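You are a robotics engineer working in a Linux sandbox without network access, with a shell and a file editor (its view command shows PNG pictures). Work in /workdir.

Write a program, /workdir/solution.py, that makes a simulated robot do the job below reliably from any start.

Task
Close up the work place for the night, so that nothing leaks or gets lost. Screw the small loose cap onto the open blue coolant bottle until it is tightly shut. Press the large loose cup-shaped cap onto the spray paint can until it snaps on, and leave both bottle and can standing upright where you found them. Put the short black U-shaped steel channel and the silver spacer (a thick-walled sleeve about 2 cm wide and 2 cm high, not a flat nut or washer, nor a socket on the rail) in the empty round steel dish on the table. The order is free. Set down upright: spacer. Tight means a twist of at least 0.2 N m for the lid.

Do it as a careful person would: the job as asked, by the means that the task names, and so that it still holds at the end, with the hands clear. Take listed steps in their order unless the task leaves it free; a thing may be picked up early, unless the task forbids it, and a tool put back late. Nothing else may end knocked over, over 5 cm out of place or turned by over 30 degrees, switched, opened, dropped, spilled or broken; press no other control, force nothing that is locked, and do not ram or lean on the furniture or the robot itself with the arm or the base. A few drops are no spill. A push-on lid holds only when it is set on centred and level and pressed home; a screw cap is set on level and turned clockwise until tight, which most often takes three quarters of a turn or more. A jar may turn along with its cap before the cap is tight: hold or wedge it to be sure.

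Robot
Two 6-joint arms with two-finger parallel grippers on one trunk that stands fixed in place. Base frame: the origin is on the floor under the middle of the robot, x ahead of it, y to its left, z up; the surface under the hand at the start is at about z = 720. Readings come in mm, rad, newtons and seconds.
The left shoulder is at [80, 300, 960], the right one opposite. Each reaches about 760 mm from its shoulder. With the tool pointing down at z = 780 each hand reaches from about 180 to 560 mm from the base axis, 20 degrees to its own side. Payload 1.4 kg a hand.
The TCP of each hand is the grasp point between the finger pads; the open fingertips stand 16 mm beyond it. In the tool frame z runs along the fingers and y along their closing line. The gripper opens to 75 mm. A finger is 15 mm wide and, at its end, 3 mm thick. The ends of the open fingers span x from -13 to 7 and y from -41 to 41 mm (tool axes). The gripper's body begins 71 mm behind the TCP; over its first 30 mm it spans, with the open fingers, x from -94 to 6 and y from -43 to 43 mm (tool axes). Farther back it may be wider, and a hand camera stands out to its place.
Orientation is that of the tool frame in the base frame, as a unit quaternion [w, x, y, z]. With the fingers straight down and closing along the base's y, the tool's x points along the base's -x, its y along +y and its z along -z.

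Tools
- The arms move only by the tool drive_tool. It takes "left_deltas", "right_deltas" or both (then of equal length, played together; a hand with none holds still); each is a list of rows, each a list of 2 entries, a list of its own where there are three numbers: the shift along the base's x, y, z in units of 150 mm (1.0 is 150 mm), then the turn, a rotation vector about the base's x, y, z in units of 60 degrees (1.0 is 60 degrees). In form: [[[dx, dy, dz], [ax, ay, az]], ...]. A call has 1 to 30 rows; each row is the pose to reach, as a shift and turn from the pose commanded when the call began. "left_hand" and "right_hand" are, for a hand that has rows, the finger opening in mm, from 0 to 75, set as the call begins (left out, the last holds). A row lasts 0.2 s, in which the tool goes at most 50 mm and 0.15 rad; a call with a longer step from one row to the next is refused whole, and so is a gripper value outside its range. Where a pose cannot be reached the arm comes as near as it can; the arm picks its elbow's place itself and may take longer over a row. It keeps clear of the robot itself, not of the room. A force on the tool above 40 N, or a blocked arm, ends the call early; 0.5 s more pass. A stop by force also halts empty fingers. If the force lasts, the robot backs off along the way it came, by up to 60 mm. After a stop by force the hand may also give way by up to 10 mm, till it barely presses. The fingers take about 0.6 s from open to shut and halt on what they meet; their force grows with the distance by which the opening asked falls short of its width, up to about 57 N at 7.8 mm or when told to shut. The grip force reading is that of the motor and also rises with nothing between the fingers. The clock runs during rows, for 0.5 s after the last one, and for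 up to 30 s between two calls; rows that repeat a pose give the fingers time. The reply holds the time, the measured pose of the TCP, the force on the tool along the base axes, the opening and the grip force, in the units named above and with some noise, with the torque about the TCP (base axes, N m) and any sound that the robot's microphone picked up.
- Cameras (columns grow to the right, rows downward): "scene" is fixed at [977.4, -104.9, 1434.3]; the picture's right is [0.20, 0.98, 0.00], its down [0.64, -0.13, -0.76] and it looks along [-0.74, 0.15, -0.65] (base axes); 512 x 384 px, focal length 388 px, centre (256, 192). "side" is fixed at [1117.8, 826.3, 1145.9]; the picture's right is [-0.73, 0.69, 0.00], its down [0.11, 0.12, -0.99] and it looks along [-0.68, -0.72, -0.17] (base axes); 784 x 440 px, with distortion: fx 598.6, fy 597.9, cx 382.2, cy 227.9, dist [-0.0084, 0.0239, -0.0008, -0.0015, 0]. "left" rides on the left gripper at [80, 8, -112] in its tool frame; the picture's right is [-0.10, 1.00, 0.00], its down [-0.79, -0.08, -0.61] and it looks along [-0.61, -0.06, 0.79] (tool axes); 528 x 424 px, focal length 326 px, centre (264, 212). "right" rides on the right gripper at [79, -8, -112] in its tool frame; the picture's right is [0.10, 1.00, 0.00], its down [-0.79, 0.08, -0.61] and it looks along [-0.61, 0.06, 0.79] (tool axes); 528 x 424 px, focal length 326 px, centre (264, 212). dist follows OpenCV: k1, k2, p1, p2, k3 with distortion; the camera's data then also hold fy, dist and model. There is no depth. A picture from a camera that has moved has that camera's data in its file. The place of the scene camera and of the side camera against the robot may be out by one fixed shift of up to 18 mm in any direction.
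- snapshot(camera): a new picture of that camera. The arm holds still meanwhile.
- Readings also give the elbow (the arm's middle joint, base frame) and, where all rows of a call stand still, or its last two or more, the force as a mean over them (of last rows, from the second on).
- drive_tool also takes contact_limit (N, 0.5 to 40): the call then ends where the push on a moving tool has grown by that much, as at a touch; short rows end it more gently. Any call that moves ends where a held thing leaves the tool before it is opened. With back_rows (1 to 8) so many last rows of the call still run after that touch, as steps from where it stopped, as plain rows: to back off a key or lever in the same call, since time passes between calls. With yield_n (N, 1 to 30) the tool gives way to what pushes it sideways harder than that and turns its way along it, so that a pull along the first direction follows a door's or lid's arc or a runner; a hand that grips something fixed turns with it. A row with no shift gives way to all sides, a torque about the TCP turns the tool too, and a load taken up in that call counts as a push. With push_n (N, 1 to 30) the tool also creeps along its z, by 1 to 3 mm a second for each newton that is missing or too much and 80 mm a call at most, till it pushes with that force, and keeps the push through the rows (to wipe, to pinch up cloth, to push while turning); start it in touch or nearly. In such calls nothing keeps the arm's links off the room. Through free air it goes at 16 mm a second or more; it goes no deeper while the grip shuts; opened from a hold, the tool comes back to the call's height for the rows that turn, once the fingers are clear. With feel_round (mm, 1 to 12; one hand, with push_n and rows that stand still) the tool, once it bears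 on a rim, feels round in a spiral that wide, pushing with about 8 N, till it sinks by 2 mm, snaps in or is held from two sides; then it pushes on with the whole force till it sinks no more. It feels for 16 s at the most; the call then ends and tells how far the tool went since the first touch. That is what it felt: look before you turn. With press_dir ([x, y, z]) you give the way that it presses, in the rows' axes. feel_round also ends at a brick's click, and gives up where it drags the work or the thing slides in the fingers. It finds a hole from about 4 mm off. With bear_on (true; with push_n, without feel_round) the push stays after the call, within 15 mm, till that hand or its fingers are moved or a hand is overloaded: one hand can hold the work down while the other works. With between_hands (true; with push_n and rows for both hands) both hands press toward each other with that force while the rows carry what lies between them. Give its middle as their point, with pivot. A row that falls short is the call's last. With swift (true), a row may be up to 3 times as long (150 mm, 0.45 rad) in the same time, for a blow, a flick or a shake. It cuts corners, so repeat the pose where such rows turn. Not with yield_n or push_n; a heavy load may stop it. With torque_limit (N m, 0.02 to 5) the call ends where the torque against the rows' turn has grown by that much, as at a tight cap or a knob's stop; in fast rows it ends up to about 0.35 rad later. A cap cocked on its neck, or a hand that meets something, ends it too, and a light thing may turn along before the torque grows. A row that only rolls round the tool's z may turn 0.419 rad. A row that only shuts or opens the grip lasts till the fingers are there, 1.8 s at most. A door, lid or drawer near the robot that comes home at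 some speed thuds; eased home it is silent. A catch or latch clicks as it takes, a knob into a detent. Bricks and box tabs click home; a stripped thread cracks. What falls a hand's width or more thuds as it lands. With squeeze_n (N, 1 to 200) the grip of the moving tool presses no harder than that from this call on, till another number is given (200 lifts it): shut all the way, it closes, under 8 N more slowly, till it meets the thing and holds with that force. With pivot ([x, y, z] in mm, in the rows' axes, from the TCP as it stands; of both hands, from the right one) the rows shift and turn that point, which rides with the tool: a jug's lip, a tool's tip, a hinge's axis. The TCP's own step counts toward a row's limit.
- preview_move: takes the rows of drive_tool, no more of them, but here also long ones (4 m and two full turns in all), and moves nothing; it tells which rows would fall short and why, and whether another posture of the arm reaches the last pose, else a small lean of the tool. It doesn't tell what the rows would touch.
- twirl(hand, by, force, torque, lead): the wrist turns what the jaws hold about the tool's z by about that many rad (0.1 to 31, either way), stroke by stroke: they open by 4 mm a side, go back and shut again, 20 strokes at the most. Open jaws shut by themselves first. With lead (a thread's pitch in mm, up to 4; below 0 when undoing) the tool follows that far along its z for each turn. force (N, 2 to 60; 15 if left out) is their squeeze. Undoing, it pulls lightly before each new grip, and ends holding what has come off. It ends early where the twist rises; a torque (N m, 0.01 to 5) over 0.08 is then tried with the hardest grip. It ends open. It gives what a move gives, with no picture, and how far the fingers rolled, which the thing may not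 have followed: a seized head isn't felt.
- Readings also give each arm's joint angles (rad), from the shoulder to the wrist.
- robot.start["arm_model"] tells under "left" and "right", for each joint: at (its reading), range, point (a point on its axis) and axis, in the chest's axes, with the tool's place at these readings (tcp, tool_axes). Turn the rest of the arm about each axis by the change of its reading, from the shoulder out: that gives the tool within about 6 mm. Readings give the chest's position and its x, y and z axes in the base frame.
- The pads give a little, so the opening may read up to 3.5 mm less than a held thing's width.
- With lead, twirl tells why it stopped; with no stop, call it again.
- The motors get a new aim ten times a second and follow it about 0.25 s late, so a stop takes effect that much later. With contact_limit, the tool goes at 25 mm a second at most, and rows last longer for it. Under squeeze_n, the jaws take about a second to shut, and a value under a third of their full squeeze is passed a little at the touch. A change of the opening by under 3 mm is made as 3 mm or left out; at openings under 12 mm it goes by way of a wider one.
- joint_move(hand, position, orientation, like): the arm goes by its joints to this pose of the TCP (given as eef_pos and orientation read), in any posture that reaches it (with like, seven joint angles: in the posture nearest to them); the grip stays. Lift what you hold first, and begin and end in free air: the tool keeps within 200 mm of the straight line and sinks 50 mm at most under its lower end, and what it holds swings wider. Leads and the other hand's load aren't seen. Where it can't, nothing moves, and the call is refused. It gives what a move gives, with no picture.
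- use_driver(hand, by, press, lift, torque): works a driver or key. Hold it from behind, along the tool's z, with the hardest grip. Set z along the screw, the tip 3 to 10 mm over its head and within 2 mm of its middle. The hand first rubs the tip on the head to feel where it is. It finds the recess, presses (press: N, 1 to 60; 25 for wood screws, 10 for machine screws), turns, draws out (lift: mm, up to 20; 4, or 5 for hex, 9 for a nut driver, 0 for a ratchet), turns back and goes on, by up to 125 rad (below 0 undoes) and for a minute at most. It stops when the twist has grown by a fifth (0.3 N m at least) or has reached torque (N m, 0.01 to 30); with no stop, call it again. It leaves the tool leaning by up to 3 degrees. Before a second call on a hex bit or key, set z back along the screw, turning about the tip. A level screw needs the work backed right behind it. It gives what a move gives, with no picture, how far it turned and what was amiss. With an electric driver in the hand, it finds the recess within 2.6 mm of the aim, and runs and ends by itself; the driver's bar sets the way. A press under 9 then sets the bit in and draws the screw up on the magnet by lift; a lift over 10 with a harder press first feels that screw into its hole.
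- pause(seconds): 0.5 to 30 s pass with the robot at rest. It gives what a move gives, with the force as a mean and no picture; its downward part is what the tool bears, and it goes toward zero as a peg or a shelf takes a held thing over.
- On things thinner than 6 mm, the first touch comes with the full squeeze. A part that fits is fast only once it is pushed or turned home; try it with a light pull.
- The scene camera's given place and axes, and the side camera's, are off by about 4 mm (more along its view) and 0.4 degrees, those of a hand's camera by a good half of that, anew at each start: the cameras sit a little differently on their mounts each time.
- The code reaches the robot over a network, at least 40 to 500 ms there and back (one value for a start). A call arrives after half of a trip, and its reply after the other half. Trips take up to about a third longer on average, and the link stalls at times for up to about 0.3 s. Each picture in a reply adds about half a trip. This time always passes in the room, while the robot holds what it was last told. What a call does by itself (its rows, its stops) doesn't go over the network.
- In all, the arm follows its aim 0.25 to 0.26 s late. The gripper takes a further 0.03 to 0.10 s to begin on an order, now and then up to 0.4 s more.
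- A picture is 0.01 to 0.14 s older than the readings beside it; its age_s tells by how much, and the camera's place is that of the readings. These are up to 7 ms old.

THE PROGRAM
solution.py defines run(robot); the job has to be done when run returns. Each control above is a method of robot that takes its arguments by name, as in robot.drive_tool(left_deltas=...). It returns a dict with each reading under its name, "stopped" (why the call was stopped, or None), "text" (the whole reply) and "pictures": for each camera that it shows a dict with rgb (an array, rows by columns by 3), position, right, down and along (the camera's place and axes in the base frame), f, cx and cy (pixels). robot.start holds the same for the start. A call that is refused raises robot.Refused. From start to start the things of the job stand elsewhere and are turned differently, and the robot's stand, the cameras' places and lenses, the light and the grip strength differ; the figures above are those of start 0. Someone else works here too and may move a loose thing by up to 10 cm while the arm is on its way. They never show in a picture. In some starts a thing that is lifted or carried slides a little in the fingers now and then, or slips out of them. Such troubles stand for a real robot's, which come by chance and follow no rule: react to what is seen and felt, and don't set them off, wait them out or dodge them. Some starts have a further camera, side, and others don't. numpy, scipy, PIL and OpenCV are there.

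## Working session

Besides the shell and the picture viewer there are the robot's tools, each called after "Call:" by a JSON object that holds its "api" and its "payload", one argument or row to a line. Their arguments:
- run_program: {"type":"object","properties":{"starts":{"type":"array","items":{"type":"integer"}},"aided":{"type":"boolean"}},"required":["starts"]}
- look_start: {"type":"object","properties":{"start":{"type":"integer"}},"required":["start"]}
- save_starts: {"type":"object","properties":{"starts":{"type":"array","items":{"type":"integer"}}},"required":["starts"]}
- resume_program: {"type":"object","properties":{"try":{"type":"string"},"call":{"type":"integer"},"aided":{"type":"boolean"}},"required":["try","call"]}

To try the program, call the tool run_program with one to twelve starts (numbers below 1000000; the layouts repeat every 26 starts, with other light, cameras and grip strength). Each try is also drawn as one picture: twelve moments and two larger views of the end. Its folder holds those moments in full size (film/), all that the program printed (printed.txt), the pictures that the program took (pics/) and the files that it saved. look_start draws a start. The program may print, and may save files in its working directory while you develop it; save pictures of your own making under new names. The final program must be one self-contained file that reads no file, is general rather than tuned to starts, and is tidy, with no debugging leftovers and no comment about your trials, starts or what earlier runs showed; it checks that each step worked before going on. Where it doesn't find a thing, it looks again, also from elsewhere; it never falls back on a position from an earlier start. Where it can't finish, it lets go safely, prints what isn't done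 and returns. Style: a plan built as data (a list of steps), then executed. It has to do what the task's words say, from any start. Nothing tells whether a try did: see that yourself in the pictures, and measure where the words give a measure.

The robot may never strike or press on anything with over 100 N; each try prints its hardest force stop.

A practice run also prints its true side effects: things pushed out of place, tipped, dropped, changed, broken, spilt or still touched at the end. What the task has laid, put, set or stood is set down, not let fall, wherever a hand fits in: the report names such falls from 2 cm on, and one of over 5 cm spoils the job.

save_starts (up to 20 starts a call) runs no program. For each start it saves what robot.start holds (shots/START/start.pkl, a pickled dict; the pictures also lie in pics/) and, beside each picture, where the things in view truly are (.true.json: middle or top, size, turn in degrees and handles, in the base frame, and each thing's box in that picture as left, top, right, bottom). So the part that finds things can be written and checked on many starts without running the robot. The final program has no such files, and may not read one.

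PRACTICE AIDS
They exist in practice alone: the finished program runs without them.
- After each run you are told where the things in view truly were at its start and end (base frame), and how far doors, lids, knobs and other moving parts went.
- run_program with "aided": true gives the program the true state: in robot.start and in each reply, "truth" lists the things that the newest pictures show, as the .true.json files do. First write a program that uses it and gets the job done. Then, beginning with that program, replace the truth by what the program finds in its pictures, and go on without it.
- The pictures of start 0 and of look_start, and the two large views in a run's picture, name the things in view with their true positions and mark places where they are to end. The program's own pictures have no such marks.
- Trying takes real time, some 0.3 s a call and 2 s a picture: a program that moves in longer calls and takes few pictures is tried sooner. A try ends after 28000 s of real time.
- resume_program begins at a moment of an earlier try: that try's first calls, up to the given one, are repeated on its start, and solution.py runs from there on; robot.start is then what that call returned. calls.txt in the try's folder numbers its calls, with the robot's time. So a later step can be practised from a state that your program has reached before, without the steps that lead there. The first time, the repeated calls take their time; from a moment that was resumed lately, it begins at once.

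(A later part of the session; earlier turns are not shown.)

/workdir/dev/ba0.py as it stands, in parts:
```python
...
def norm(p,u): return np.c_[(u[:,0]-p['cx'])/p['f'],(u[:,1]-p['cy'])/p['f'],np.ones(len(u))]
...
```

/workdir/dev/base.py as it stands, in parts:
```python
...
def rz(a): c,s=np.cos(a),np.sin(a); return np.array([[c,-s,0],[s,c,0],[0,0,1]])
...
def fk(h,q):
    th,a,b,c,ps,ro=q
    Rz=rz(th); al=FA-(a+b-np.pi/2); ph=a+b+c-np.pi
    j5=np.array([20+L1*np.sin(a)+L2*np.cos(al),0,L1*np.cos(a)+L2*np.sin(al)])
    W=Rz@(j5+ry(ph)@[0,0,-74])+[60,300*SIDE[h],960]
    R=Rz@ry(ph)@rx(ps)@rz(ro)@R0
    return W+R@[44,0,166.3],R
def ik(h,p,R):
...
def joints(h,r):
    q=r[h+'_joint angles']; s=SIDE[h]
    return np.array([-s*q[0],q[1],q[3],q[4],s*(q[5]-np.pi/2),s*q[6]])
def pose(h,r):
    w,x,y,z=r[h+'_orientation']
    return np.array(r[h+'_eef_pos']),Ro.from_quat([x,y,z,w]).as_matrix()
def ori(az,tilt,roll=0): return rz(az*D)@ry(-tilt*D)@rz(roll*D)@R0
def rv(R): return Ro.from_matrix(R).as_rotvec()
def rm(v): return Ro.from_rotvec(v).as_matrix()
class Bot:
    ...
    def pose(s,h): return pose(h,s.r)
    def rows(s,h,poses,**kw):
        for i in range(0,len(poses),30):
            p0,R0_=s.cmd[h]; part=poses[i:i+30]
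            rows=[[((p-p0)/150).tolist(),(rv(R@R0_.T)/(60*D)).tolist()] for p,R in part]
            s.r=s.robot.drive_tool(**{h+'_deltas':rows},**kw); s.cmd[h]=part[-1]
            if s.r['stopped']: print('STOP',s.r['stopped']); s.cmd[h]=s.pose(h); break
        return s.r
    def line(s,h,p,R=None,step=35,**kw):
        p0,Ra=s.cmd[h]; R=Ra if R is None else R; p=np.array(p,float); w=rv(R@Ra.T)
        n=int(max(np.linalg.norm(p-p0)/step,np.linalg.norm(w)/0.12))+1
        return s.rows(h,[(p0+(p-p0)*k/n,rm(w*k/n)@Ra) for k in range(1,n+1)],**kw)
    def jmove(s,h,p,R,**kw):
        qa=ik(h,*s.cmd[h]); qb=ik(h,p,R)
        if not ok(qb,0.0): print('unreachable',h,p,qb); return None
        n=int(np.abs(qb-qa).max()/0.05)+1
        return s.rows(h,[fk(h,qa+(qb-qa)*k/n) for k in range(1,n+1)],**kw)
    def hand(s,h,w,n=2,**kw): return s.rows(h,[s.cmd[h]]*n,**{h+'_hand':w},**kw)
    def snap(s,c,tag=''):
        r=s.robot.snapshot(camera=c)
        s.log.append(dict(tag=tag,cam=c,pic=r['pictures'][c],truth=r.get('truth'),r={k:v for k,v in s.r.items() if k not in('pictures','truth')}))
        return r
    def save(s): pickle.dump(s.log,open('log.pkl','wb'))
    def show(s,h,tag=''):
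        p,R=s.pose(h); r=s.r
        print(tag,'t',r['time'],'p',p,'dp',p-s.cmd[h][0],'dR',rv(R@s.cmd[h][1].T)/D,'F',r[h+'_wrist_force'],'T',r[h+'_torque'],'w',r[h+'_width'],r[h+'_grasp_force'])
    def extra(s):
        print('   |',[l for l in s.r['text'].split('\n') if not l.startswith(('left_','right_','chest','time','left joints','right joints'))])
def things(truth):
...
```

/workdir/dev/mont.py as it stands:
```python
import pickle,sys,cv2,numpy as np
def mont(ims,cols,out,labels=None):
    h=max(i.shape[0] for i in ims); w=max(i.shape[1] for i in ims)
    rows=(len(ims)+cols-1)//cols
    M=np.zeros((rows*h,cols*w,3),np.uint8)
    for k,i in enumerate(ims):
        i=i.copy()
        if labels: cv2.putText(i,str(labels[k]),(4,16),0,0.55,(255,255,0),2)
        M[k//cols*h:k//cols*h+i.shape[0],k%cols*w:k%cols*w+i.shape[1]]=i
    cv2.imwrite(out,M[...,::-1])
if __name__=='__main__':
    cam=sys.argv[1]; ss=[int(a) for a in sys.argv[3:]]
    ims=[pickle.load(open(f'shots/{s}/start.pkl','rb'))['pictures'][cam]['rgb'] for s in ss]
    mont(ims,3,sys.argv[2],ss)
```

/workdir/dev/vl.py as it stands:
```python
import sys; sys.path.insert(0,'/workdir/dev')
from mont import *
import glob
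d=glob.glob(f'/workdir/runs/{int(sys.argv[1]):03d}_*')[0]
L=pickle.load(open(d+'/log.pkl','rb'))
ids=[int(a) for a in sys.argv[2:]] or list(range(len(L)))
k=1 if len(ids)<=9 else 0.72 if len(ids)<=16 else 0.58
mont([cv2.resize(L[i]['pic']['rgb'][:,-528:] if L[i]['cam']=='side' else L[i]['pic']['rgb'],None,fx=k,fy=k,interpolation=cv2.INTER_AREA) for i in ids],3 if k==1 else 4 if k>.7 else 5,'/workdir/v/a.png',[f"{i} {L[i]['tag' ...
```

Call:
{"api": "resume_program", "payload": {
  "try": "005_start10",
  "call": 19,
  "aided": true
}}

```text
start 10: the program crashed; ended at 59 s after 13 calls; force stops 0; side effects: motor oil/cap on the floor; picture: runs/006_start10/film.png
truly, at the start (base frame, mm): coolant bottle middle [478.0, 355.0, 831.0], turned -102.0 degrees; spray can middle [364.0, -166.0, 809.0], turned 15.0 degrees; steel channel middle [373.0, 43.0, 733.0], turned -67.0 degrees; dish top [552.0, -14.0, 734.0], turned 14.0 degrees; steel spacer middle [412.0, 113.0, 730.0], turned -25.0 degrees; lid middle [520.0, -170.0, 746.0], turned -90.0 degrees; cross screwdriver middle [615.0, -350.0, 735.0], turned -86.0 degrees; flat screwdriver middle [665.0, -370.0, 735.0], turned -83.0 degrees; nut middle [595.0, 560.0, 724.0], turned -90.0 degrees; nut middle [601.0, 532.0, 724.0], turned -65.0 degrees; nut middle [607.0, 504.0, 724.0], turned -40.0 degrees; socket middle [612.0, 636.0, 742.0], turned -90.0 degrees; steel parts dish middle [552.0, -14.0, 741.0], turned 14.0 degrees; insulating tape middle [625.0, -535.0, 729.0], turned -90.0 degrees; socket middle [612.0, 669.0, 742.0], turned -90.0 degrees; socket middle [612.0, 702.0, 742.0], turned -90.0 degrees
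truly, at the end (base frame, mm): coolant bottle middle [484.0, 354.0, 832.0], turned -111.0 degrees; spray can middle [364.0, -166.0, 809.0], turned 15.0 degrees; steel channel middle [373.0, 43.0, 733.0], turned -67.0 degrees; dish top [552.0, -14.0, 734.0], turned 14.0 degrees; steel spacer middle [412.0, 113.0, 730.0], turned -25.0 degrees; lid middle [520.0, -170.0, 746.0], turned -90.0 degrees; cross screwdriver middle [615.0, -350.0, 735.0], turned -86.0 degrees; washer middle [600.0, 340.0, 721.0], turned -90.0 degrees; washer middle [600.0, 400.0, 721.0], turned -90.0 degrees; washer middle [608.0, 370.0, 721.0], turned -90.0 degrees; nut middle [607.0, 504.0, 724.0], turned -40.0 degrees; flat screwdriver middle [665.0, -370.0, 735.0], turned -83.0 degrees; nut middle [601.0, 532.0, 724.0], turned -65.0 degrees; nut middle [595.0, 560.0, 724.0], turned -90.0 degrees; large washer middle [831.0, 318.0, 943.0], turned -82.0 degrees; big bolt middle [832.0, 317.0, 949.0], turned -82.0 degrees
8 -5.6] dR [0.1  0.38 0.06] F [10.5, 1.6, 3.7] T [-0.03, 0.04, 0.08] w 38.6 24.9
      cap {'centre': [469.0, 355.0, 954.0], 'yaw': -75.0, 'tilt': 3, 'foot_top_z': [942.0, 966.0]}
down t 32.5 p [467.9 357.2 960. ] dp [ 4.5  2.4 -2.2] dR [0.13 0.04 0.06] F [8.4, 0.4, 3.3] T [-0.01, 0.02, 0.05] w 38.4 25.4
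   | []
      cap {'centre': [470.0, 355.0, 954.0], 'yaw': -75.0, 'tilt': 4, 'foot_top_z': [941.0, 966.0]}
      bottle {'centre': [475.0, 355.0, 832.0], 'yaw': -102.0, 'tilt': 1, 'foot_top_z': [720.0, 944.0]}
down t 33.4 p [468.6 357.1 959.3] dp [5.2 2.3 1.1] dR [ 0.2  -0.64  0.06] F [0.9, 0.0, 1.8] T [-0.04, 0.05, -0.01] w 38.4 25.0
   | []
      cap {'centre': [471.0, 355.0, 954.0], 'yaw': -75.0, 'tilt': 4, 'foot_top_z': [941.0, 966.0]}
      bottle {'centre': [475.0, 355.0, 832.0], 'yaw': -102.0, 'tilt': 1, 'foot_top_z': [720.0, 944.0]}
STOP stopped in row 1 (left hand): the force on the tool changed by as much as was asked; the commanded pose now lies on the row's line, as far along as the tool got
down t 34.5 p [468.4 356.4 960. ] dp [0. 0. 0.] dR [0. 0. 0.] F [-3.5, -0.6, -1.9] T [-0.02, -0.04, 0.01] w 38.4 25.0
   | ["stopped in row 1 (left hand): the force on the tool changed by as much as was asked; the commanded pose now lies on the row's line, as far along as the tool got"]
      cap {'centre': [471.0, 355.0, 954.0], 'yaw': -75.0, 'tilt': 4, 'foot_top_z': [941.0, 967.0]}
      bottle {'centre': [478.0, 355.0, 832.0], 'yaw': -102.0, 'tilt': 0, 'foot_top_z': [720.0, 943.0]}
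twirl t 58.9 p [477.4 358.6 962.7] dp [0. 0. 0.] dR [0. 0. 0.] F [0.3, 0.2, 0.5] T [0.02, 0.02, 0.0] w 0.0 13.0
   | ['heard: thud, thud, thud', 'fingers rolled: 1.745', 'strokes: 2', 'stopped: the grip shut on nothing']
Traceback (most recent call last):
  File "solution.py", line 20, in run
    b.r=robot.twirl(hand=h,by=3.0,force=20,torque=0.3,lead=3); b.cmd[h]=b.pose(h); b.show(h,'twirl'); b.extra(); T(b,'cap','bottle'); b.snap(h,'tw')
                                                                                                                 ~^^^^^^^^^^^^^^^^^^
  File "solution.py", line 6, in T
    for n in ns: print('     ',n,{k:v for k,v in th[n].items() if k not in('name','size')})
                                                 ~~^^^
KeyError: 'cap'
```

```bash
cd /workdir; head -9 runs/006_start10/printed.txt | cut -c1-170; python3 dev/vl.py 5 >/dev/null; cat runs/006_start10/calls.txt | tail -15 | tr '\n' ';'
```

```text
 t 27.9 p [486.1 357.6 965.7] dp [10.7  0.8 -3.5] dR [ 0.34 -2.13  0.08] F [-12.1, -2.7, -4.4] T [0.08, -0.33, 0.01] w 38.4 25.5
      cap {'centre': [490.0, 356.0, 959.0], 'yaw': -75.0, 'tilt': 3, 'foot_top_z': [947.0, 971.0]}
 t 29.0 p [465.  356.2 960.9] dp [ 1.6  0.4 -9.3] dR [0.02 1.18 0.05] F [12.7, 1.9, 3.9] T [0.02, 0.02, -0.01] w 38.4 25.2
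      cap {'centre': [468.0, 354.0, 954.0], 'yaw': -75.0, 'tilt': 1, 'foot_top_z': [943.0, 965.0]}
 t 29.9 p [483.6 359.  972.3] dp [10.2  2.2 -1.9] dR [ 0.51 -2.69  0.09] F [-11.0, -0.6, -4.8] T [0.07, -0.33, 0.01] w 38.4 25.5
      cap {'centre': [488.0, 357.0, 966.0], 'yaw': -75.0, 'tilt': 3, 'foot_top_z': [954.0, 978.0]}
 t 30.9 p [467.  356.6 960.6] dp [ 3.6  1.8 -5.6] dR [0.1  0.38 0.06] F [10.5, 1.6, 3.7] T [-0.03, 0.04, 0.08] w 38.6 24.9
      cap {'centre': [469.0, 355.0, 954.0], 'yaw': -75.0, 'tilt': 3, 'foot_top_z': [942.0, 966.0]}
down t 32.5 p [467.9 357.2 960. ] dp [ 4.5  2.4 -2.2] dR [0.13 0.04 0.06] F [8.4, 0.4, 3.3] T [-0.01, 0.02, 0.05] w 38.4 25.4
18 25.7 s drive_tool;19 26.0 s snapshot;20 27.0 s drive_tool;21 27.9 s drive_tool;22 29.0 s drive_tool;23 29.9 s drive_tool;24 30.9 s drive_tool;25 31.1 s snapshot;26 31.4 s snapshot;27 32.5 s drive_tool;28 33.4 s drive_tool;29 34.5 s drive_tool;30 34.7 s snapshot;31 35.0 s snapshot;32 58.9 s twirl;
```

```bash
cd /workdir; cat > solution.py <<'E'
import sys; sys.path.insert(0,'/workdir/dev')
from base import *
def run(robot):
    b=Bot(robot); h='left'; out=[]
    b.line(h,b.cmd[h][0]+[0,0,100])
    b.jmove(h,[420,330,1000],ori(5,20)); q0=ik(h,*b.cmd[h])
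    tri=np.r_[np.arange(0,10),np.arange(10,-10,-1),np.arange(-10,11)]*0.15*D
    for k,a in enumerate(tri):
        q=q0+a*np.array([1,1,-1,1,1,1]); b.rows(h,[fk(h,q)]); out.append((q,ik(h,*b.pose(h)),joints(h,b.r),b.r['time']))
    rng=np.random.default_rng(0); q=q0.copy()
    for k in range(80):
        q=q0+rng.normal(0,1.0*D,6); b.rows(h,[fk(h,q)]*2); out.append((q,ik(h,*b.pose(h)),joints(h,b.r),b.r['time']))
    for k in range(25):
        q=q0+rng.normal(0,1.0*D,6); b.rows(h,[fk(h,q+a*D*np.array([1,1,-1,1,1,1])) for a in (1.2,1.2,-1,-1,.8,.8,-.65,-.65,.5,.5,-.35,-.35,.2,.2,0)]); out.append((q,ik(h,*b.pose(h)),joints(h,b.r),b.r['time']))
    pickle.dump(out,open('id.pkl','wb'))
E
cat > dev/plot.py <<'E'
import numpy as np, cv2
def panel(series,w=500,h=300,title='',lim=None):
    im=np.full((h,w,3),255,np.uint8); X=np.concatenate([s[0] for s in series]); Y=np.concatenate([s[1] for s in series])
    x0,x1,y0,y1=lim or (X.min(),X.max(),Y.min(),Y.max())
    f=lambda x,y:np.c_[20+(np.array(x)-x0)/(x1-x0+1e-9)*(w-40),h-20-(np.array(y)-y0)/(y1-y0+1e-9)*(h-40)].astype(np.int32)
    cv2.polylines(im,[f([x0,x1],[0,0])],False,(200,200,200)); cv2.polylines(im,[f([0,0],[y0,y1])],False,(200,200,200))
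    for s,c in zip(series,[(255,0,0),(0,0,255),(0,150,0),(0,0,0)]*4):
        P=f(s[0],s[1])
        if len(s)<3: cv2.polylines(im,[P],False,c,1,cv2.LINE_AA)
        for p in P: cv2.circle(im,tuple(int(v) for v in p),2,c,-1)
    cv2.putText(im,f'{title} x[{x0:.1f},{x1:.1f}] y[{y0:.2f},{y1:.2f}]',(4,14),0,0.45,(0,0,0)); return im
E
```

```text
(no output)
```

Call:
{"api": "run_program", "payload": {
  "starts": [10]
}}

```text
start 10: the program crashed; ended at 230 s after 157 calls; force stops 0; side effects: none; picture: runs/007_start10/film.png
truly, at the start (base frame, mm): coolant bottle middle [478.0, 355.0, 831.0], turned -102.0 degrees; spray can middle [364.0, -166.0, 809.0], turned 15.0 degrees; steel channel middle [373.0, 43.0, 733.0], turned -67.0 degrees; dish top [552.0, -14.0, 734.0], turned 14.0 degrees; steel spacer middle [412.0, 113.0, 730.0], turned -25.0 degrees; lid middle [520.0, -170.0, 746.0], turned -90.0 degrees; cross screwdriver middle [615.0, -350.0, 735.0], turned -86.0 degrees; flat screwdriver middle [665.0, -370.0, 735.0], turned -83.0 degrees; nut middle [595.0, 560.0, 724.0], turned -90.0 degrees; nut middle [601.0, 532.0, 724.0], turned -65.0 degrees; nut middle [607.0, 504.0, 724.0], turned -40.0 degrees; socket middle [612.0, 636.0, 742.0], turned -90.0 degrees; steel parts dish middle [552.0, -14.0, 741.0], turned 14.0 degrees; insulating tape middle [625.0, -535.0, 729.0], turned -90.0 degrees; socket middle [612.0, 669.0, 742.0], turned -90.0 degrees; socket middle [612.0, 702.0, 742.0], turned -90.0 degrees
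truly, at the end (base frame, mm): coolant bottle middle [478.0, 355.0, 831.0], turned -102.0 degrees; spray can middle [364.0, -166.0, 809.0], turned 15.0 degrees; steel channel middle [373.0, 43.0, 733.0], turned -67.0 degrees; dish top [552.0, -14.0, 734.0], turned 14.0 degrees; steel spacer middle [412.0, 113.0, 730.0], turned -25.0 degrees; lid middle [520.0, -170.0, 746.0], turned -90.0 degrees; cross screwdriver middle [615.0, -350.0, 735.0], turned -86.0 degrees; lid middle [540.0, 250.0, 731.0], turned -90.0 degrees; flat screwdriver middle [665.0, -370.0, 735.0], turned -83.0 degrees; washer middle [600.0, 340.0, 721.0], turned -90.0 degrees; washer middle [608.0, 370.0, 721.0], turned -90.0 degrees; washer middle [600.0, 400.0, 721.0], turned -90.0 degrees; steel parts dish middle [552.0, -14.0, 741.0], turned 14.0 degrees; insulating tape middle [625.0, -535.0, 729.0], turned -90.0 degrees; nut middle [607.0, 504.0, 724.0], turned -40.0 degrees; sponge middle [750.0, -280.0, 736.0]
Traceback (most recent call last):
  File "solution.py", line 14, in run
    q=q0+rng.normal(0,1.0*D,6); b.rows(h,[fk(h,q+a*D*np.array([1,1,-1,1,1,1])) for a in (1.2,1.2,-1,-1,.8,.8,-.65,-.65,.5,.5,-.35,-.35,.2,.2,0)]); out.append((q,ik(h,*b.pose(h)),joints(h,b.r),b.r['time']))
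                                ~~~~~~^^^^^^^^^^^^^^^^^^^^^^^^^^^^^^^^^^^^^^^^^^^^^^^^^^^^^^^^^^^^^^^^^^^^^^^^^^^^^^^^^^^^^^^^^^^^^^^^^^^^^^^^^^^
  File "/workdir/dev/base.py", line 47, in rows
    s.r=s.robot.drive_tool(**{h+'_deltas':rows},**kw); s.cmd[h]=part[-1]
        ~~~~~~~~~~~~~~~~~~^^^^^^^^^^^^^^^^^^^^^^^^^^^
Refused: row 1 steps farther than a row can; nothing moved
```

```bash
cd /workdir/dev; python3 - <<'E'
from base import *; from plot import *; from mont import mont
o=pickle.load(open('../runs/007_start10/id.pkl','rb'))
C=np.array([a[0] for a in o])/D; M=np.array([a[1] for a in o])/D; J=np.array([a[2] for a in o])/D
print((M-J).std(0))
ims=[]
for j in range(6): ims.append(panel([(C[:51,j]-C[0,j],M[:51,j]-C[0,j])],title=f'tri {j}',lim=(-1.6,1.6,-1.6,1.6)))
for j in range(6): ims.append(panel([(C[51:131,j]-M[50:130,j],M[51:131,j]-C[51:131,j],0),(C[131:,j]-M[130:-1,j],M[131:,j]-C[131:,j],0)],title=f'rand {j}',lim=(-3,3,-1.2,1.2)))
mont(ims,3,'../v/a.png')
print('dither',(M-C)[131:].mean(0),(M-C)[131:].std(0))
P=np.array([fk('left',m*D)[0]-fk('left',c*D)[0] for m,c in zip(M[131:],C[131:])]); print(P.mean(0),P.std(0))
E
```

```text
Traceback (most recent call last):
  File "<stdin>", line 2, in <module>
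FileNotFoundError: [Errno 2] No such file or directory: '../runs/007_start10/id.pkl'
```

View /workdir/v/a.png

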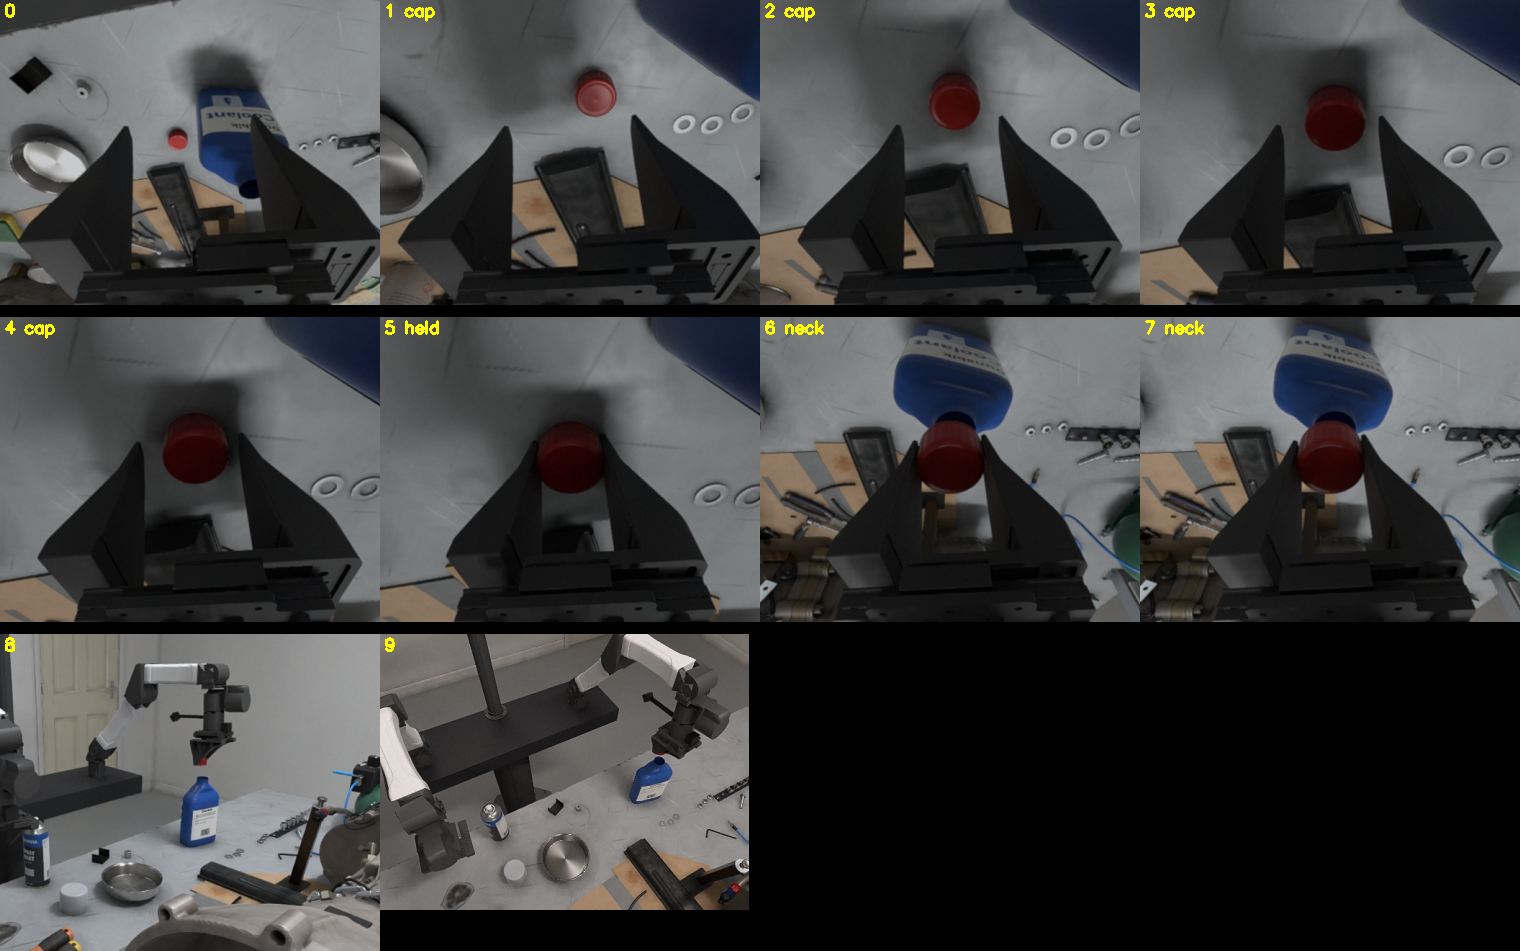

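```bash
cd /workdir; python3 - <<'E'
s=open('solution.py').read()
s=s.replace("b.rows(h,[fk(h,q+a*D","b.rows(h,[fk(h,q)]+[fk(h,q+a*D").replace("range(25)","range(20)").replace("    pickle.dump(out","        pickle.dump(out").replace("range(80)","range(80)").replace("q=q0+rng.normal(0,1.0*D,6); b.rows(h,[fk(h,q)]+","q=q0+rng.normal(0,0.6*D,6); b.rows(h,[fk(h,q)]+")
open('solution.py','w').write(s)
E
cat > dev/idp.py <<'E'
from base import *; from plot import *; from mont import mont; import sys
o=pickle.load(open(sys.argv[1],'rb'))
C=np.array([a[0] for a in o])/D; M=np.array([a[1] for a in o])/D; J=np.array([a[2] for a in o])/D
print((M-J).std(0))
ims=[]
for j in range(6): ims.append(panel([(C[:51,j]-C[0,j],M[:51,j]-C[0,j])],title=f'tri {j}',lim=(-1.6,1.6,-1.6,1.6)))
for j in range(6): ims.append(panel([(C[51:131,j]-M[50:130,j],M[51:131,j]-C[51:131,j],0),(C[131:,j]-M[130:-1,j],M[131:,j]-C[131:,j],0)],title=f'rand {j}',lim=(-3,3,-1.2,1.2)))
mont(ims,3,'../v/a.png')
print('dither',(M-C)[131:].mean(0),(M-C)[131:].std(0))
P=np.array([fk('left',m*D)[0]-fk('left',c*D)[0] for m,c in zip(M[131:],C[131:])]); print(P.mean(0),P.std(0))
E
```

```text
(no output)
```

Call:
{"api": "run_program", "payload": {
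  "starts": [10],
  "aided": true
}}

```text
start 10: the program ran to its end; ended at 223 s after 153 calls; force stops 0; side effects: none; picture: runs/008_start10/film.png
truly, at the start (base frame, mm): coolant bottle middle [478.0, 355.0, 831.0], turned -102.0 degrees; spray can middle [364.0, -166.0, 809.0], turned 15.0 degrees; steel channel middle [373.0, 43.0, 733.0], turned -67.0 degrees; dish top [552.0, -14.0, 734.0], turned 14.0 degrees; steel spacer middle [412.0, 113.0, 730.0], turned -25.0 degrees; lid middle [520.0, -170.0, 746.0], turned -90.0 degrees; cross screwdriver middle [615.0, -350.0, 735.0], turned -86.0 degrees; flat screwdriver middle [665.0, -370.0, 735.0], turned -83.0 degrees; nut middle [595.0, 560.0, 724.0], turned -90.0 degrees; nut middle [601.0, 532.0, 724.0], turned -65.0 degrees; nut middle [607.0, 504.0, 724.0], turned -40.0 degrees; socket middle [612.0, 636.0, 742.0], turned -90.0 degrees; steel parts dish middle [552.0, -14.0, 741.0], turned 14.0 degrees; insulating tape middle [625.0, -535.0, 729.0], turned -90.0 degrees; socket middle [612.0, 669.0, 742.0], turned -90.0 degrees; socket middle [612.0, 702.0, 742.0], turned -90.0 degrees
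truly, at the end (base frame, mm): coolant bottle middle [478.0, 355.0, 831.0], turned -102.0 degrees; spray can middle [364.0, -166.0, 809.0], turned 15.0 degrees; steel channel middle [373.0, 43.0, 733.0], turned -67.0 degrees; dish top [552.0, -14.0, 734.0], turned 14.0 degrees; steel spacer middle [412.0, 113.0, 730.0], turned -25.0 degrees; lid middle [520.0, -170.0, 746.0], turned -90.0 degrees; cross screwdriver middle [615.0, -350.0, 735.0], turned -86.0 degrees; lid middle [540.0, 250.0, 731.0], turned -90.0 degrees; flat screwdriver middle [665.0, -370.0, 735.0], turned -83.0 degrees; washer middle [600.0, 340.0, 721.0], turned -90.0 degrees; washer middle [608.0, 370.0, 721.0], turned -90.0 degrees; washer middle [600.0, 400.0, 721.0], turned -90.0 degrees; steel parts dish middle [552.0, -14.0, 741.0], turned 14.0 degrees; insulating tape middle [625.0, -535.0, 729.0], turned -90.0 degrees; nut middle [607.0, 504.0, 724.0], turned -40.0 degrees; sponge middle [750.0, -280.0, 736.0]
```

```bash
cd /workdir/dev; python3 idp.py ../runs/008_start10/id.pkl
```

```text
[0.04 0.06 0.08 0.08 0.06 0.06]
dither [ 0.07  0.07 -0.02  0.26 -0.02 -0.  ] [0.1  0.15 0.24 0.17 0.08 0.14]
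[-1.01  0.32 -0.49] [0.68 0.57 0.93]
```

View /workdir/v/a.png

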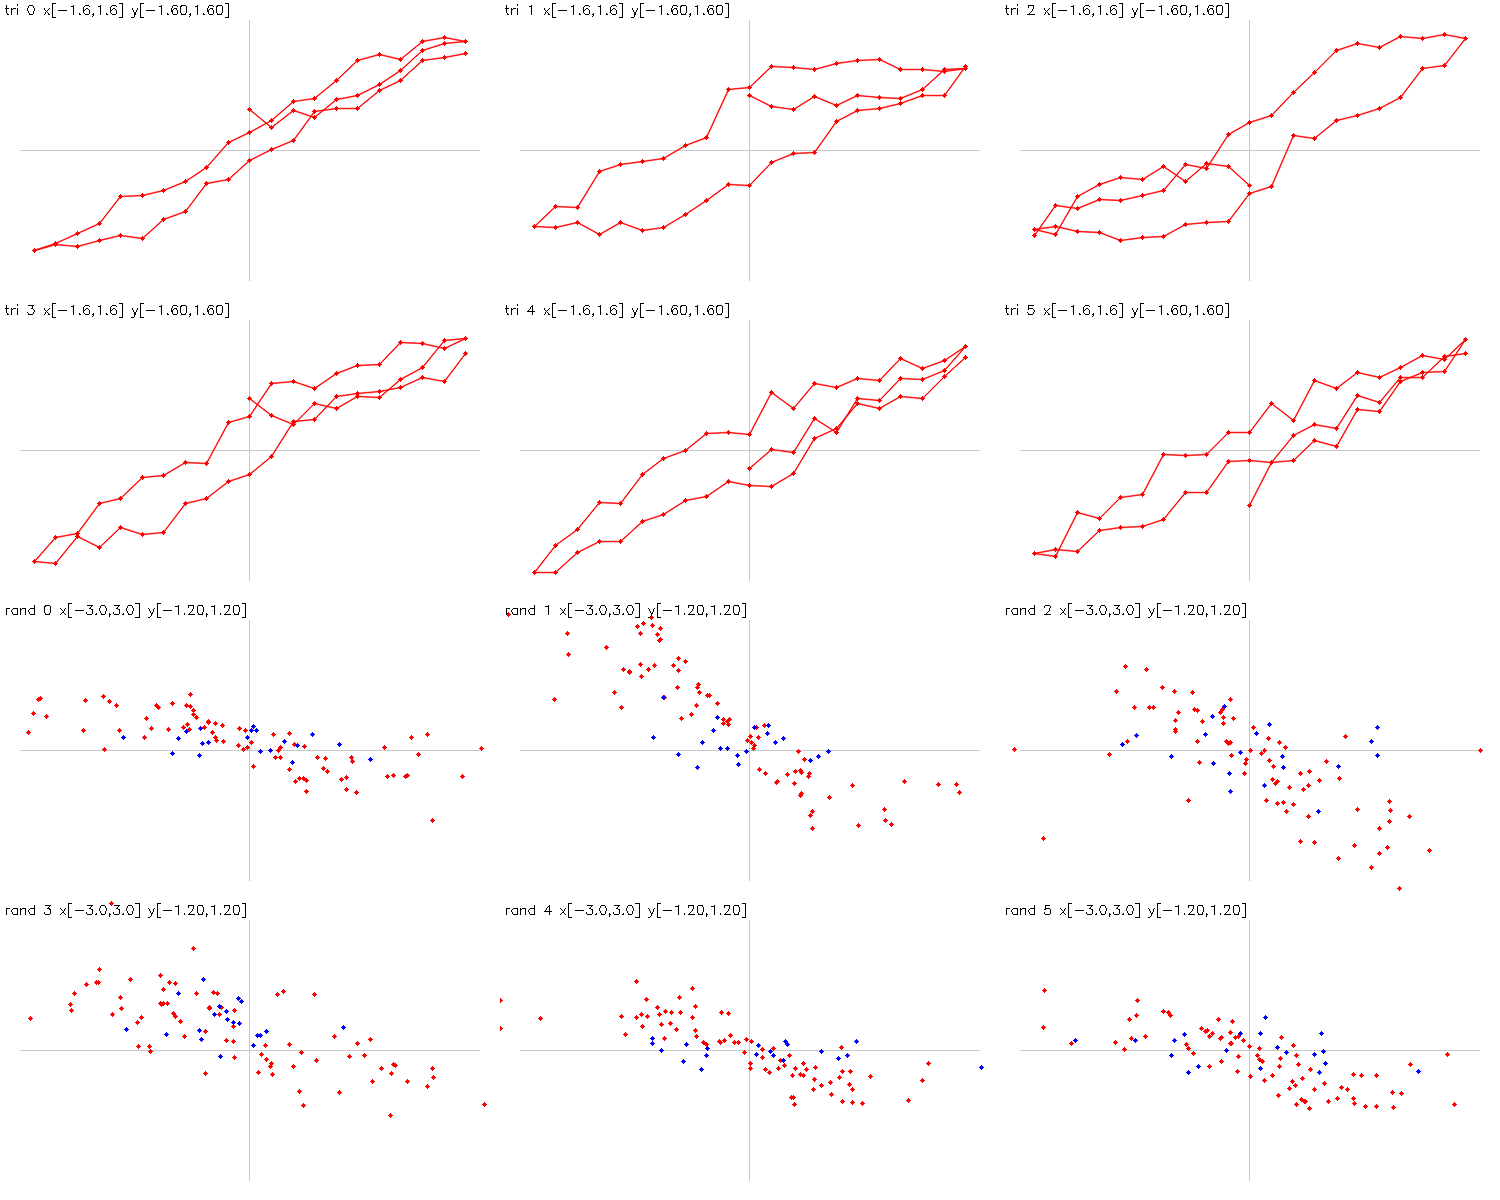

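```bash
cd /workdir; cat >> dev/base.py <<'E'
BAND=np.array([.4,1.1,-1.0,.7,.5,.45])*D
def settle(b,h,p=None,R=None,sync=True,amp=1.0,**kw):
    p=b.cmd[h][0] if p is None else np.array(p,float); R=b.cmd[h][1] if R is None else R
    if np.linalg.norm(p-b.cmd[h][0])>20 or np.linalg.norm(rv(R@b.cmd[h][1].T))>.08: b.line(h,p,R)
    q=ik(h,p,R)
    b.rows(h,[fk(h,q+a*amp*BAND) for a in (0,1.1,1.1,-1,-1,.8,.8,-.65,-.65,.5,.5,-.35,-.35,.2,0)],**kw)
    if sync: b.cmd[h]=b.pose(h)
def T(b,*ns):
    th=things(b.r['truth'])
    print('     ',*[(n,th[n]['centre'],'yaw',th[n]['yaw'],'tilt',th[n]['tilt']) for n in ns if n in th])
    return th
E
cat > solution.py <<'E'
import sys; sys.path.insert(0,'/workdir/dev')
from base import *
E_=rm(np.array([-0.8,2.3,3.2])*D)
def run(robot):
    b=Bot(robot); h='left'
    b.line(h,b.cmd[h][0]+[0,0,110])
    b.jmove(h,[350,300,1000],ori(0,8)); b.snap(h); b.r['truth']=b.log[-1]['truth']
    R=ori(20,20)@E_.T
    b.jmove(h,[480,200,1000],ori(-8,20)@E_.T)
    b.jmove(h,[520,225,830],R); b.snap(h,'cap')
    settle(b,h,[537,245,785],R,left_hand=60); b.snap(h,'cap'); b.show(h)
    settle(b,h,[537,245,755],R); b.snap(h,'cap'); b.show(h)
    settle(b,h,[537,245,743],R); b.show(h,'down'); b.extra(); b.snap(h,'cap')
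    b.hand(h,0,n=1,squeeze_n=30); b.show(h,'shut'); b.extra(); b.snap(h,'held'); T(b,'cap')
    b.line(h,[530,240,800]); b.show(h,'lift'); T(b,'cap')
    b.line(h,[480,210,900]); b.jmove(h,[450,240,1000],ori(0,20)@E_.T)
    R=ori(50,20)@E_.T
    b.jmove(h,[475,353,1000],R); settle(b,h); b.show(h); b.snap(h,'neck'); T(b,'cap','bottle')
    for z in (985,970,962,962):
        th=things(b.r['truth']); d=np.array([478,355,z])-th['cap']['centre']
        settle(b,h,b.cmd[h][0]+d,R); b.show(h); T(b,'cap','bottle'); b.snap(h,'over')
    b.snap('side'); b.snap('scene')
    print('calls so far')
    for k in range(9):
        settle(b,h,b.cmd[h][0]+[0,0,-4],sync=False,amp=.8); b.show(h,'down'); b.extra(); th=T(b,'cap','bottle')
    b.snap(h,'on'); b.snap('side')
    c=np.array(th['cap']['centre']); p0,Ra=b.cmd[h]
    for k in range(1,11):
        Q=rz(-10*k*D); b.line(h,c+Q@(p0-c),Q@Ra); b.show(h,'turn'); b.extra(); T(b,'cap','bottle')
    b.snap(h,'turned'); b.snap('side')
    b.save()
E
```

```text
(no output)
```

Call:
{"api": "run_program", "payload": {
  "starts": [10],
  "aided": true
}}

```text
start 10: the program ran to its end; ended at 104 s after 55 calls; force stops 0; side effects: motor oil/cap is still touched; picture: runs/009_start10/film.png
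truly, at the start (base frame, mm): coolant bottle middle [478.0, 355.0, 831.0], turned -102.0 degrees; spray can middle [364.0, -166.0, 809.0], turned 15.0 degrees; steel channel middle [373.0, 43.0, 733.0], turned -67.0 degrees; dish top [552.0, -14.0, 734.0], turned 14.0 degrees; steel spacer middle [412.0, 113.0, 730.0], turned -25.0 degrees; lid middle [520.0, -170.0, 746.0], turned -90.0 degrees; cross screwdriver middle [615.0, -350.0, 735.0], turned -86.0 degrees; flat screwdriver middle [665.0, -370.0, 735.0], turned -83.0 degrees; nut middle [595.0, 560.0, 724.0], turned -90.0 degrees; nut middle [601.0, 532.0, 724.0], turned -65.0 degrees; nut middle [607.0, 504.0, 724.0], turned -40.0 degrees; socket middle [612.0, 636.0, 742.0], turned -90.0 degrees; steel parts dish middle [552.0, -14.0, 741.0], turned 14.0 degrees; insulating tape middle [625.0, -535.0, 729.0], turned -90.0 degrees; socket middle [612.0, 669.0, 742.0], turned -90.0 degrees; socket middle [612.0, 702.0, 742.0], turned -90.0 degrees
truly, at the end (base frame, mm): coolant bottle middle [481.0, 366.0, 833.0], turned -126.0 degrees; spray can middle [364.0, -166.0, 809.0], turned 15.0 degrees; steel channel middle [373.0, 43.0, 733.0], turned -67.0 degrees; dish top [552.0, -14.0, 734.0], turned 14.0 degrees; steel spacer middle [412.0, 113.0, 730.0], turned -25.0 degrees; lid middle [485.0, 346.0, 956.0], turned -159.0 degrees; lid middle [520.0, -170.0, 746.0], turned -90.0 degrees; cross screwdriver middle [615.0, -350.0, 735.0], turned -86.0 degrees; washer middle [600.0, 340.0, 721.0], turned -90.0 degrees; washer middle [608.0, 370.0, 721.0], turned -90.0 degrees; washer middle [600.0, 400.0, 721.0], turned -90.0 degrees; flat screwdriver middle [665.0, -370.0, 735.0], turned -83.0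 degrees; nut middle [607.0, 504.0, 724.0], turned -40.0 degrees; nut middle [601.0, 532.0, 724.0], turned -65.0 degrees; nut middle [595.0, 560.0, 724.0], turned -90.0 degrees; large washer middle [831.0, 318.0, 943.0], turned -82.0 degrees
   | []
      ('cap', [482.0, 353.0, 955.0], 'yaw', -70.0, 'tilt', 2) ('bottle', [478.0, 355.0, 832.0], 'yaw', -102.0, 'tilt', 0)
turn t 94.2 p [482.3 351.9 967.9] dp [ 7.82 -1.68 27.  ] dR [ 0.86 -3.85 -0.09] F [4.6, -1.4, 11.8] T [0.04, 0.34, 0.13] w 38.6 29.5
   | []
      ('cap', [486.0, 352.0, 955.0], 'yaw', -80.0, 'tilt', 2) ('bottle', [480.0, 356.0, 832.0], 'yaw', -103.0, 'tilt', 1)
turn t 95.4 p [483.2 353.  968.6] dp [ 9.04 -1.75 27.7 ] dR [ 0.55 -4.45  0.15] F [3.7, -0.5, 11.0] T [0.1, 0.24, 0.13] w 38.9 30.4
   | []
      ('cap', [488.0, 352.0, 956.0], 'yaw', -90.0, 'tilt', 2) ('bottle', [480.0, 358.0, 832.0], 'yaw', -107.0, 'tilt', 2)
turn t 96.5 p [483.4 352.8 968.5] dp [ 9.35 -3.16 27.6 ] dR [ 0.07 -4.48 -0.06] F [-2.2, -1.7, 8.4] T [0.11, 0.2, 0.09] w 38.6 29.7
   | []
      ('cap', [489.0, 350.0, 956.0], 'yaw', -100.0, 'tilt', 2) ('bottle', [481.0, 358.0, 832.0], 'yaw', -108.0, 'tilt', 2)
turn t 97.8 p [484.5 353.5 968.7] dp [10.35 -3.67 27.8 ] dR [-0.12 -4.99 -0.45] F [-1.5, -1.4, 6.7] T [0.04, 0.19, 0.08] w 38.6 29.3
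   | []
      ('cap', [491.0, 350.0, 956.0], 'yaw', -110.0, 'tilt', 2) ('bottle', [482.0, 358.0, 833.0], 'yaw', -108.0, 'tilt', 3)
turn t 98.9 p [486.6 353.4 969. ] dp [12.15 -4.94 28.1 ] dR [-0.54 -5.29 -0.15] F [-5.3, -3.7, 7.0] T [0.09, 0.1, 0.11] w 38.6 29.5
   | []
      ('cap', [493.0, 348.0, 957.0], 'yaw', -120.0, 'tilt', 2) ('bottle', [483.0, 359.0, 833.0], 'yaw', -112.0, 'tilt', 4)
turn t 100.1 p [484.  354.4 968.8] dp [ 9.04 -5.04 27.9 ] dR [-0.51 -4.72 -0.06] F [-6.5, -2.7, 6.3] T [0.05, 0.12, 0.11] w 38.6 30.1
   | []
      ('cap', [491.0, 348.0, 956.0], 'yaw', -130.0, 'tilt', 2) ('bottle', [482.0, 362.0, 833.0], 'yaw', -117.0, 'tilt', 4)
turn t 101.2 p [483.1 355.6 968. ] dp [ 7.45 -4.84 27.1 ] dR [-1.09 -3.87  0.08] F [-7.2, -3.6, 4.3] T [0.12, 0.11, 0.09] w 38.6 30.0
   | []
      ('cap', [489.0, 348.0, 956.0], 'yaw', -139.0, 'tilt', 2) ('bottle', [482.0, 363.0, 833.0], 'yaw', -121.0, 'tilt', 5)
turn t 102.4 p [481.1 355.4 967.8] dp [ 4.6 -5.9 26.9] dR [-0.94 -3.55  0.32] F [-7.1, -3.1, 5.8] T [0.1, 0.08, 0.1] w 38.6 29.8
   | []
      ('cap', [487.0, 346.0, 956.0], 'yaw', -149.0, 'tilt', 2) ('bottle', [482.0, 364.0, 833.0], 'yaw', -123.0, 'tilt', 5)
turn t 103.5 p [480.1 356.5 967. ] dp [ 2.61 -5.5  26.1 ] dR [-0.9  -3.01  0.35] F [-6.0, -2.3, 5.8] T [0.09, 0.09, 0.11] w 38.6 29.8
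   | []
      ('cap', [485.0, 346.0, 956.0], 'yaw', -159.0, 'tilt', 3) ('bottle', [481.0, 366.0, 833.0], 'yaw', -126.0, 'tilt', 5)
```

```bash
cd /workdir; grep -v '| \[\]' runs/009_start10/printed.txt | cut -c1-170 | head -34; python3 dev/vl.py 9 3 5 6 7 8 10 13 14 16
```

```text
 t 16.5 p [536.2 243.9 784.7] dp [0. 0. 0.] dR [0. 0. 0.] F [-2.1, 0.4, 0.0] T [-0.01, -0.02, -0.03] w 60.1 0.1
 t 21.6 p [535.7 246.9 752.3] dp [0. 0. 0.] dR [0. 0. 0.] F [-2.1, -0.6, -0.7] T [0.02, 0.01, 0.05] w 60.1 0.0
down t 25.7 p [537.  244.1 743.8] dp [0. 0. 0.] dR [0. 0. 0.] F [-0.1, -0.5, -0.6] T [0.01, 0.0, 0.03] w 60.1 0.0
shut t 27.9 p [539.  243.9 745.3] dp [ 2.  -0.2  1.5] dR [-0.04 -0.35 -0.03] F [5.2, -0.8, -0.2] T [0.03, 0.04, 0.01] w 38.9 30.2
      ('cap', [542.0, 247.0, 731.0], 'yaw', -90.0, 'tilt', 0)
lift t 29.4 p [528.5 242.  793.5] dp [-1.5  2.  -6.5] dR [-0.    0.6   0.01] F [0.5, 0.6, -2.8] T [0.0, -0.05, -0.03] w 38.9 29.5
      ('cap', [532.0, 247.0, 779.0], 'yaw', -90.0, 'tilt', 1)
 t 40.3 p [ 476.8  352.8 1000.3] dp [0. 0. 0.] dR [0. 0. 0.] F [-1.6, 0.1, -1.1] T [-0.01, 0.03, -0.02] w 38.9 29.8
      ('cap', [478.0, 357.0, 987.0], 'yaw', -60.0, 'tilt', 1) ('bottle', [478.0, 355.0, 831.0], 'yaw', -102.0, 'tilt', 0)
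 t 44.4 p [ 477.3  352.2 1001.5] dp [0. 0. 0.] dR [0. 0. 0.] F [4.4, -0.2, 3.2] T [-0.01, 0.02, 0.01] w 38.9 30.5
      ('cap', [479.0, 356.0, 988.0], 'yaw', -60.0, 'tilt', 1) ('bottle', [478.0, 355.0, 831.0], 'yaw', -102.0, 'tilt', 0)
 t 48.5 p [476.2 349.9 981.4] dp [0. 0. 0.] dR [0. 0. 0.] F [-3.1, -0.2, -1.9] T [0.02, 0.0, -0.01] w 38.9 30.0
      ('cap', [478.0, 353.0, 968.0], 'yaw', -60.0, 'tilt', 1) ('bottle', [478.0, 355.0, 831.0], 'yaw', -102.0, 'tilt', 0)
 t 52.6 p [475.7 351.8 974.1] dp [0. 0. 0.] dR [0. 0. 0.] F [2.5, -0.5, 1.1] T [-0.05, 0.03, -0.02] w 38.9 29.5
      ('cap', [477.0, 355.0, 961.0], 'yaw', -60.0, 'tilt', 1) ('bottle', [478.0, 355.0, 831.0], 'yaw', -102.0, 'tilt', 0)
 t 56.6 p [475.7 351.5 976.9] dp [0. 0. 0.] dR [0. 0. 0.] F [-5.7, 0.4, -3.0] T [0.04, -0.06, -0.04] w 38.9 30.1
      ('cap', [477.0, 354.0, 963.0], 'yaw', -60.0, 'tilt', 1) ('bottle', [478.0, 355.0, 831.0], 'yaw', -102.0, 'tilt', 0)
calls so far
down t 61.3 p [475.9 351.3 972. ] dp [ 0.2 -0.2 -0.9] dR [0.05 0.15 0.03] F [-1.3, -0.3, -1.0] T [0.03, -0.01, 0.0] w 38.9 29.5
      ('cap', [477.0, 355.0, 959.0], 'yaw', -60.0, 'tilt', 1) ('bottle', [478.0, 355.0, 831.0], 'yaw', -102.0, 'tilt', 0)
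down t 65.1 p [476.5 351.7 967.2] dp [ 0.8  0.2 -1.7] dR [-0.09  0.08  0.21] F [-3.8, -0.3, -1.9] T [0.0, -0.03, 0.02] w 38.9 29.8
      ('cap', [478.0, 355.0, 954.0], 'yaw', -60.0, 'tilt', 1) ('bottle', [478.0, 355.0, 831.0], 'yaw', -102.0, 'tilt', 0)
down t 68.8 p [478.3 351.1 967.9] dp [ 2.6 -0.4  3. ] dR [ 0.21 -0.67 -0.02] F [7.3, 0.4, 4.3] T [-0.04, 0.02, -0.03] w 38.9 30.1
      ('cap', [480.0, 355.0, 954.0], 'yaw', -60.0, 'tilt', 1) ('bottle', [478.0, 355.0, 832.0], 'yaw', -102.0, 'tilt', 0)
down t 72.5 p [477.7 352.2 967.3] dp [2.  0.7 6.4] dR [ 0.17 -0.8  -0.2 ] F [-2.5, 0.2, 0.4] T [0.03, 0.04, 0.0] w 38.9 29.3
      ('cap', [479.0, 355.0, 954.0], 'yaw', -60.0, 'tilt', 1) ('bottle', [478.0, 355.0, 831.0], 'yaw', -102.0, 'tilt', 0)
down t 76.3 p [477.6 352.  967.5] dp [ 1.9  0.5 10.6] dR [ 0.32 -1.4  -0.06] F [1.3, 0.3, 5.0] T [-0.01, 0.18, 0.03] w 38.9 29.7
      ('cap', [479.0, 355.0, 955.0], 'yaw', -60.0, 'tilt', 2) ('bottle', [478.0, 355.0, 831.0], 'yaw', -102.0, 'tilt', 0)
down t 80.0 p [477.8 352.1 967.4] dp [ 2.1  0.6 14.5] dR [ 0.46 -1.84 -0.31] F [0.7, 0.2, 5.6] T [-0.06, 0.21, -0.04] w 38.9 29.8
      ('cap', [479.0, 355.0, 955.0], 'yaw', -60.0, 'tilt', 2) ('bottle', [478.0, 355.0, 831.0], 'yaw', -102.0, 'tilt', 0)
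down t 83.7 p [478.  353.1 967. ] dp [ 2.3  1.6 18.1] dR [ 0.43 -2.37 -0.13] F [-3.7, -0.3, 4.3] T [0.02, 0.18, 0.03] w 38.9 30.2
      ('cap', [480.0, 355.0, 955.0], 'yaw', -60.0, 'tilt', 3) ('bottle', [478.0, 355.0, 831.0], 'yaw', -102.0, 'tilt', 0)
down t 87.5 p [478.6 352.1 967.1] dp [ 2.9  0.6 22.2] dR [ 0.57 -2.81 -0.39] F [-0.9, 0.4, 8.0] T [-0.05, 0.27, -0.03] w 38.9 29.5
      ('cap', [480.0, 356.0, 955.0], 'yaw', -60.0, 'tilt', 3) ('bottle', [478.0, 355.0, 831.0], 'yaw', -102.0, 'tilt', 0)
```

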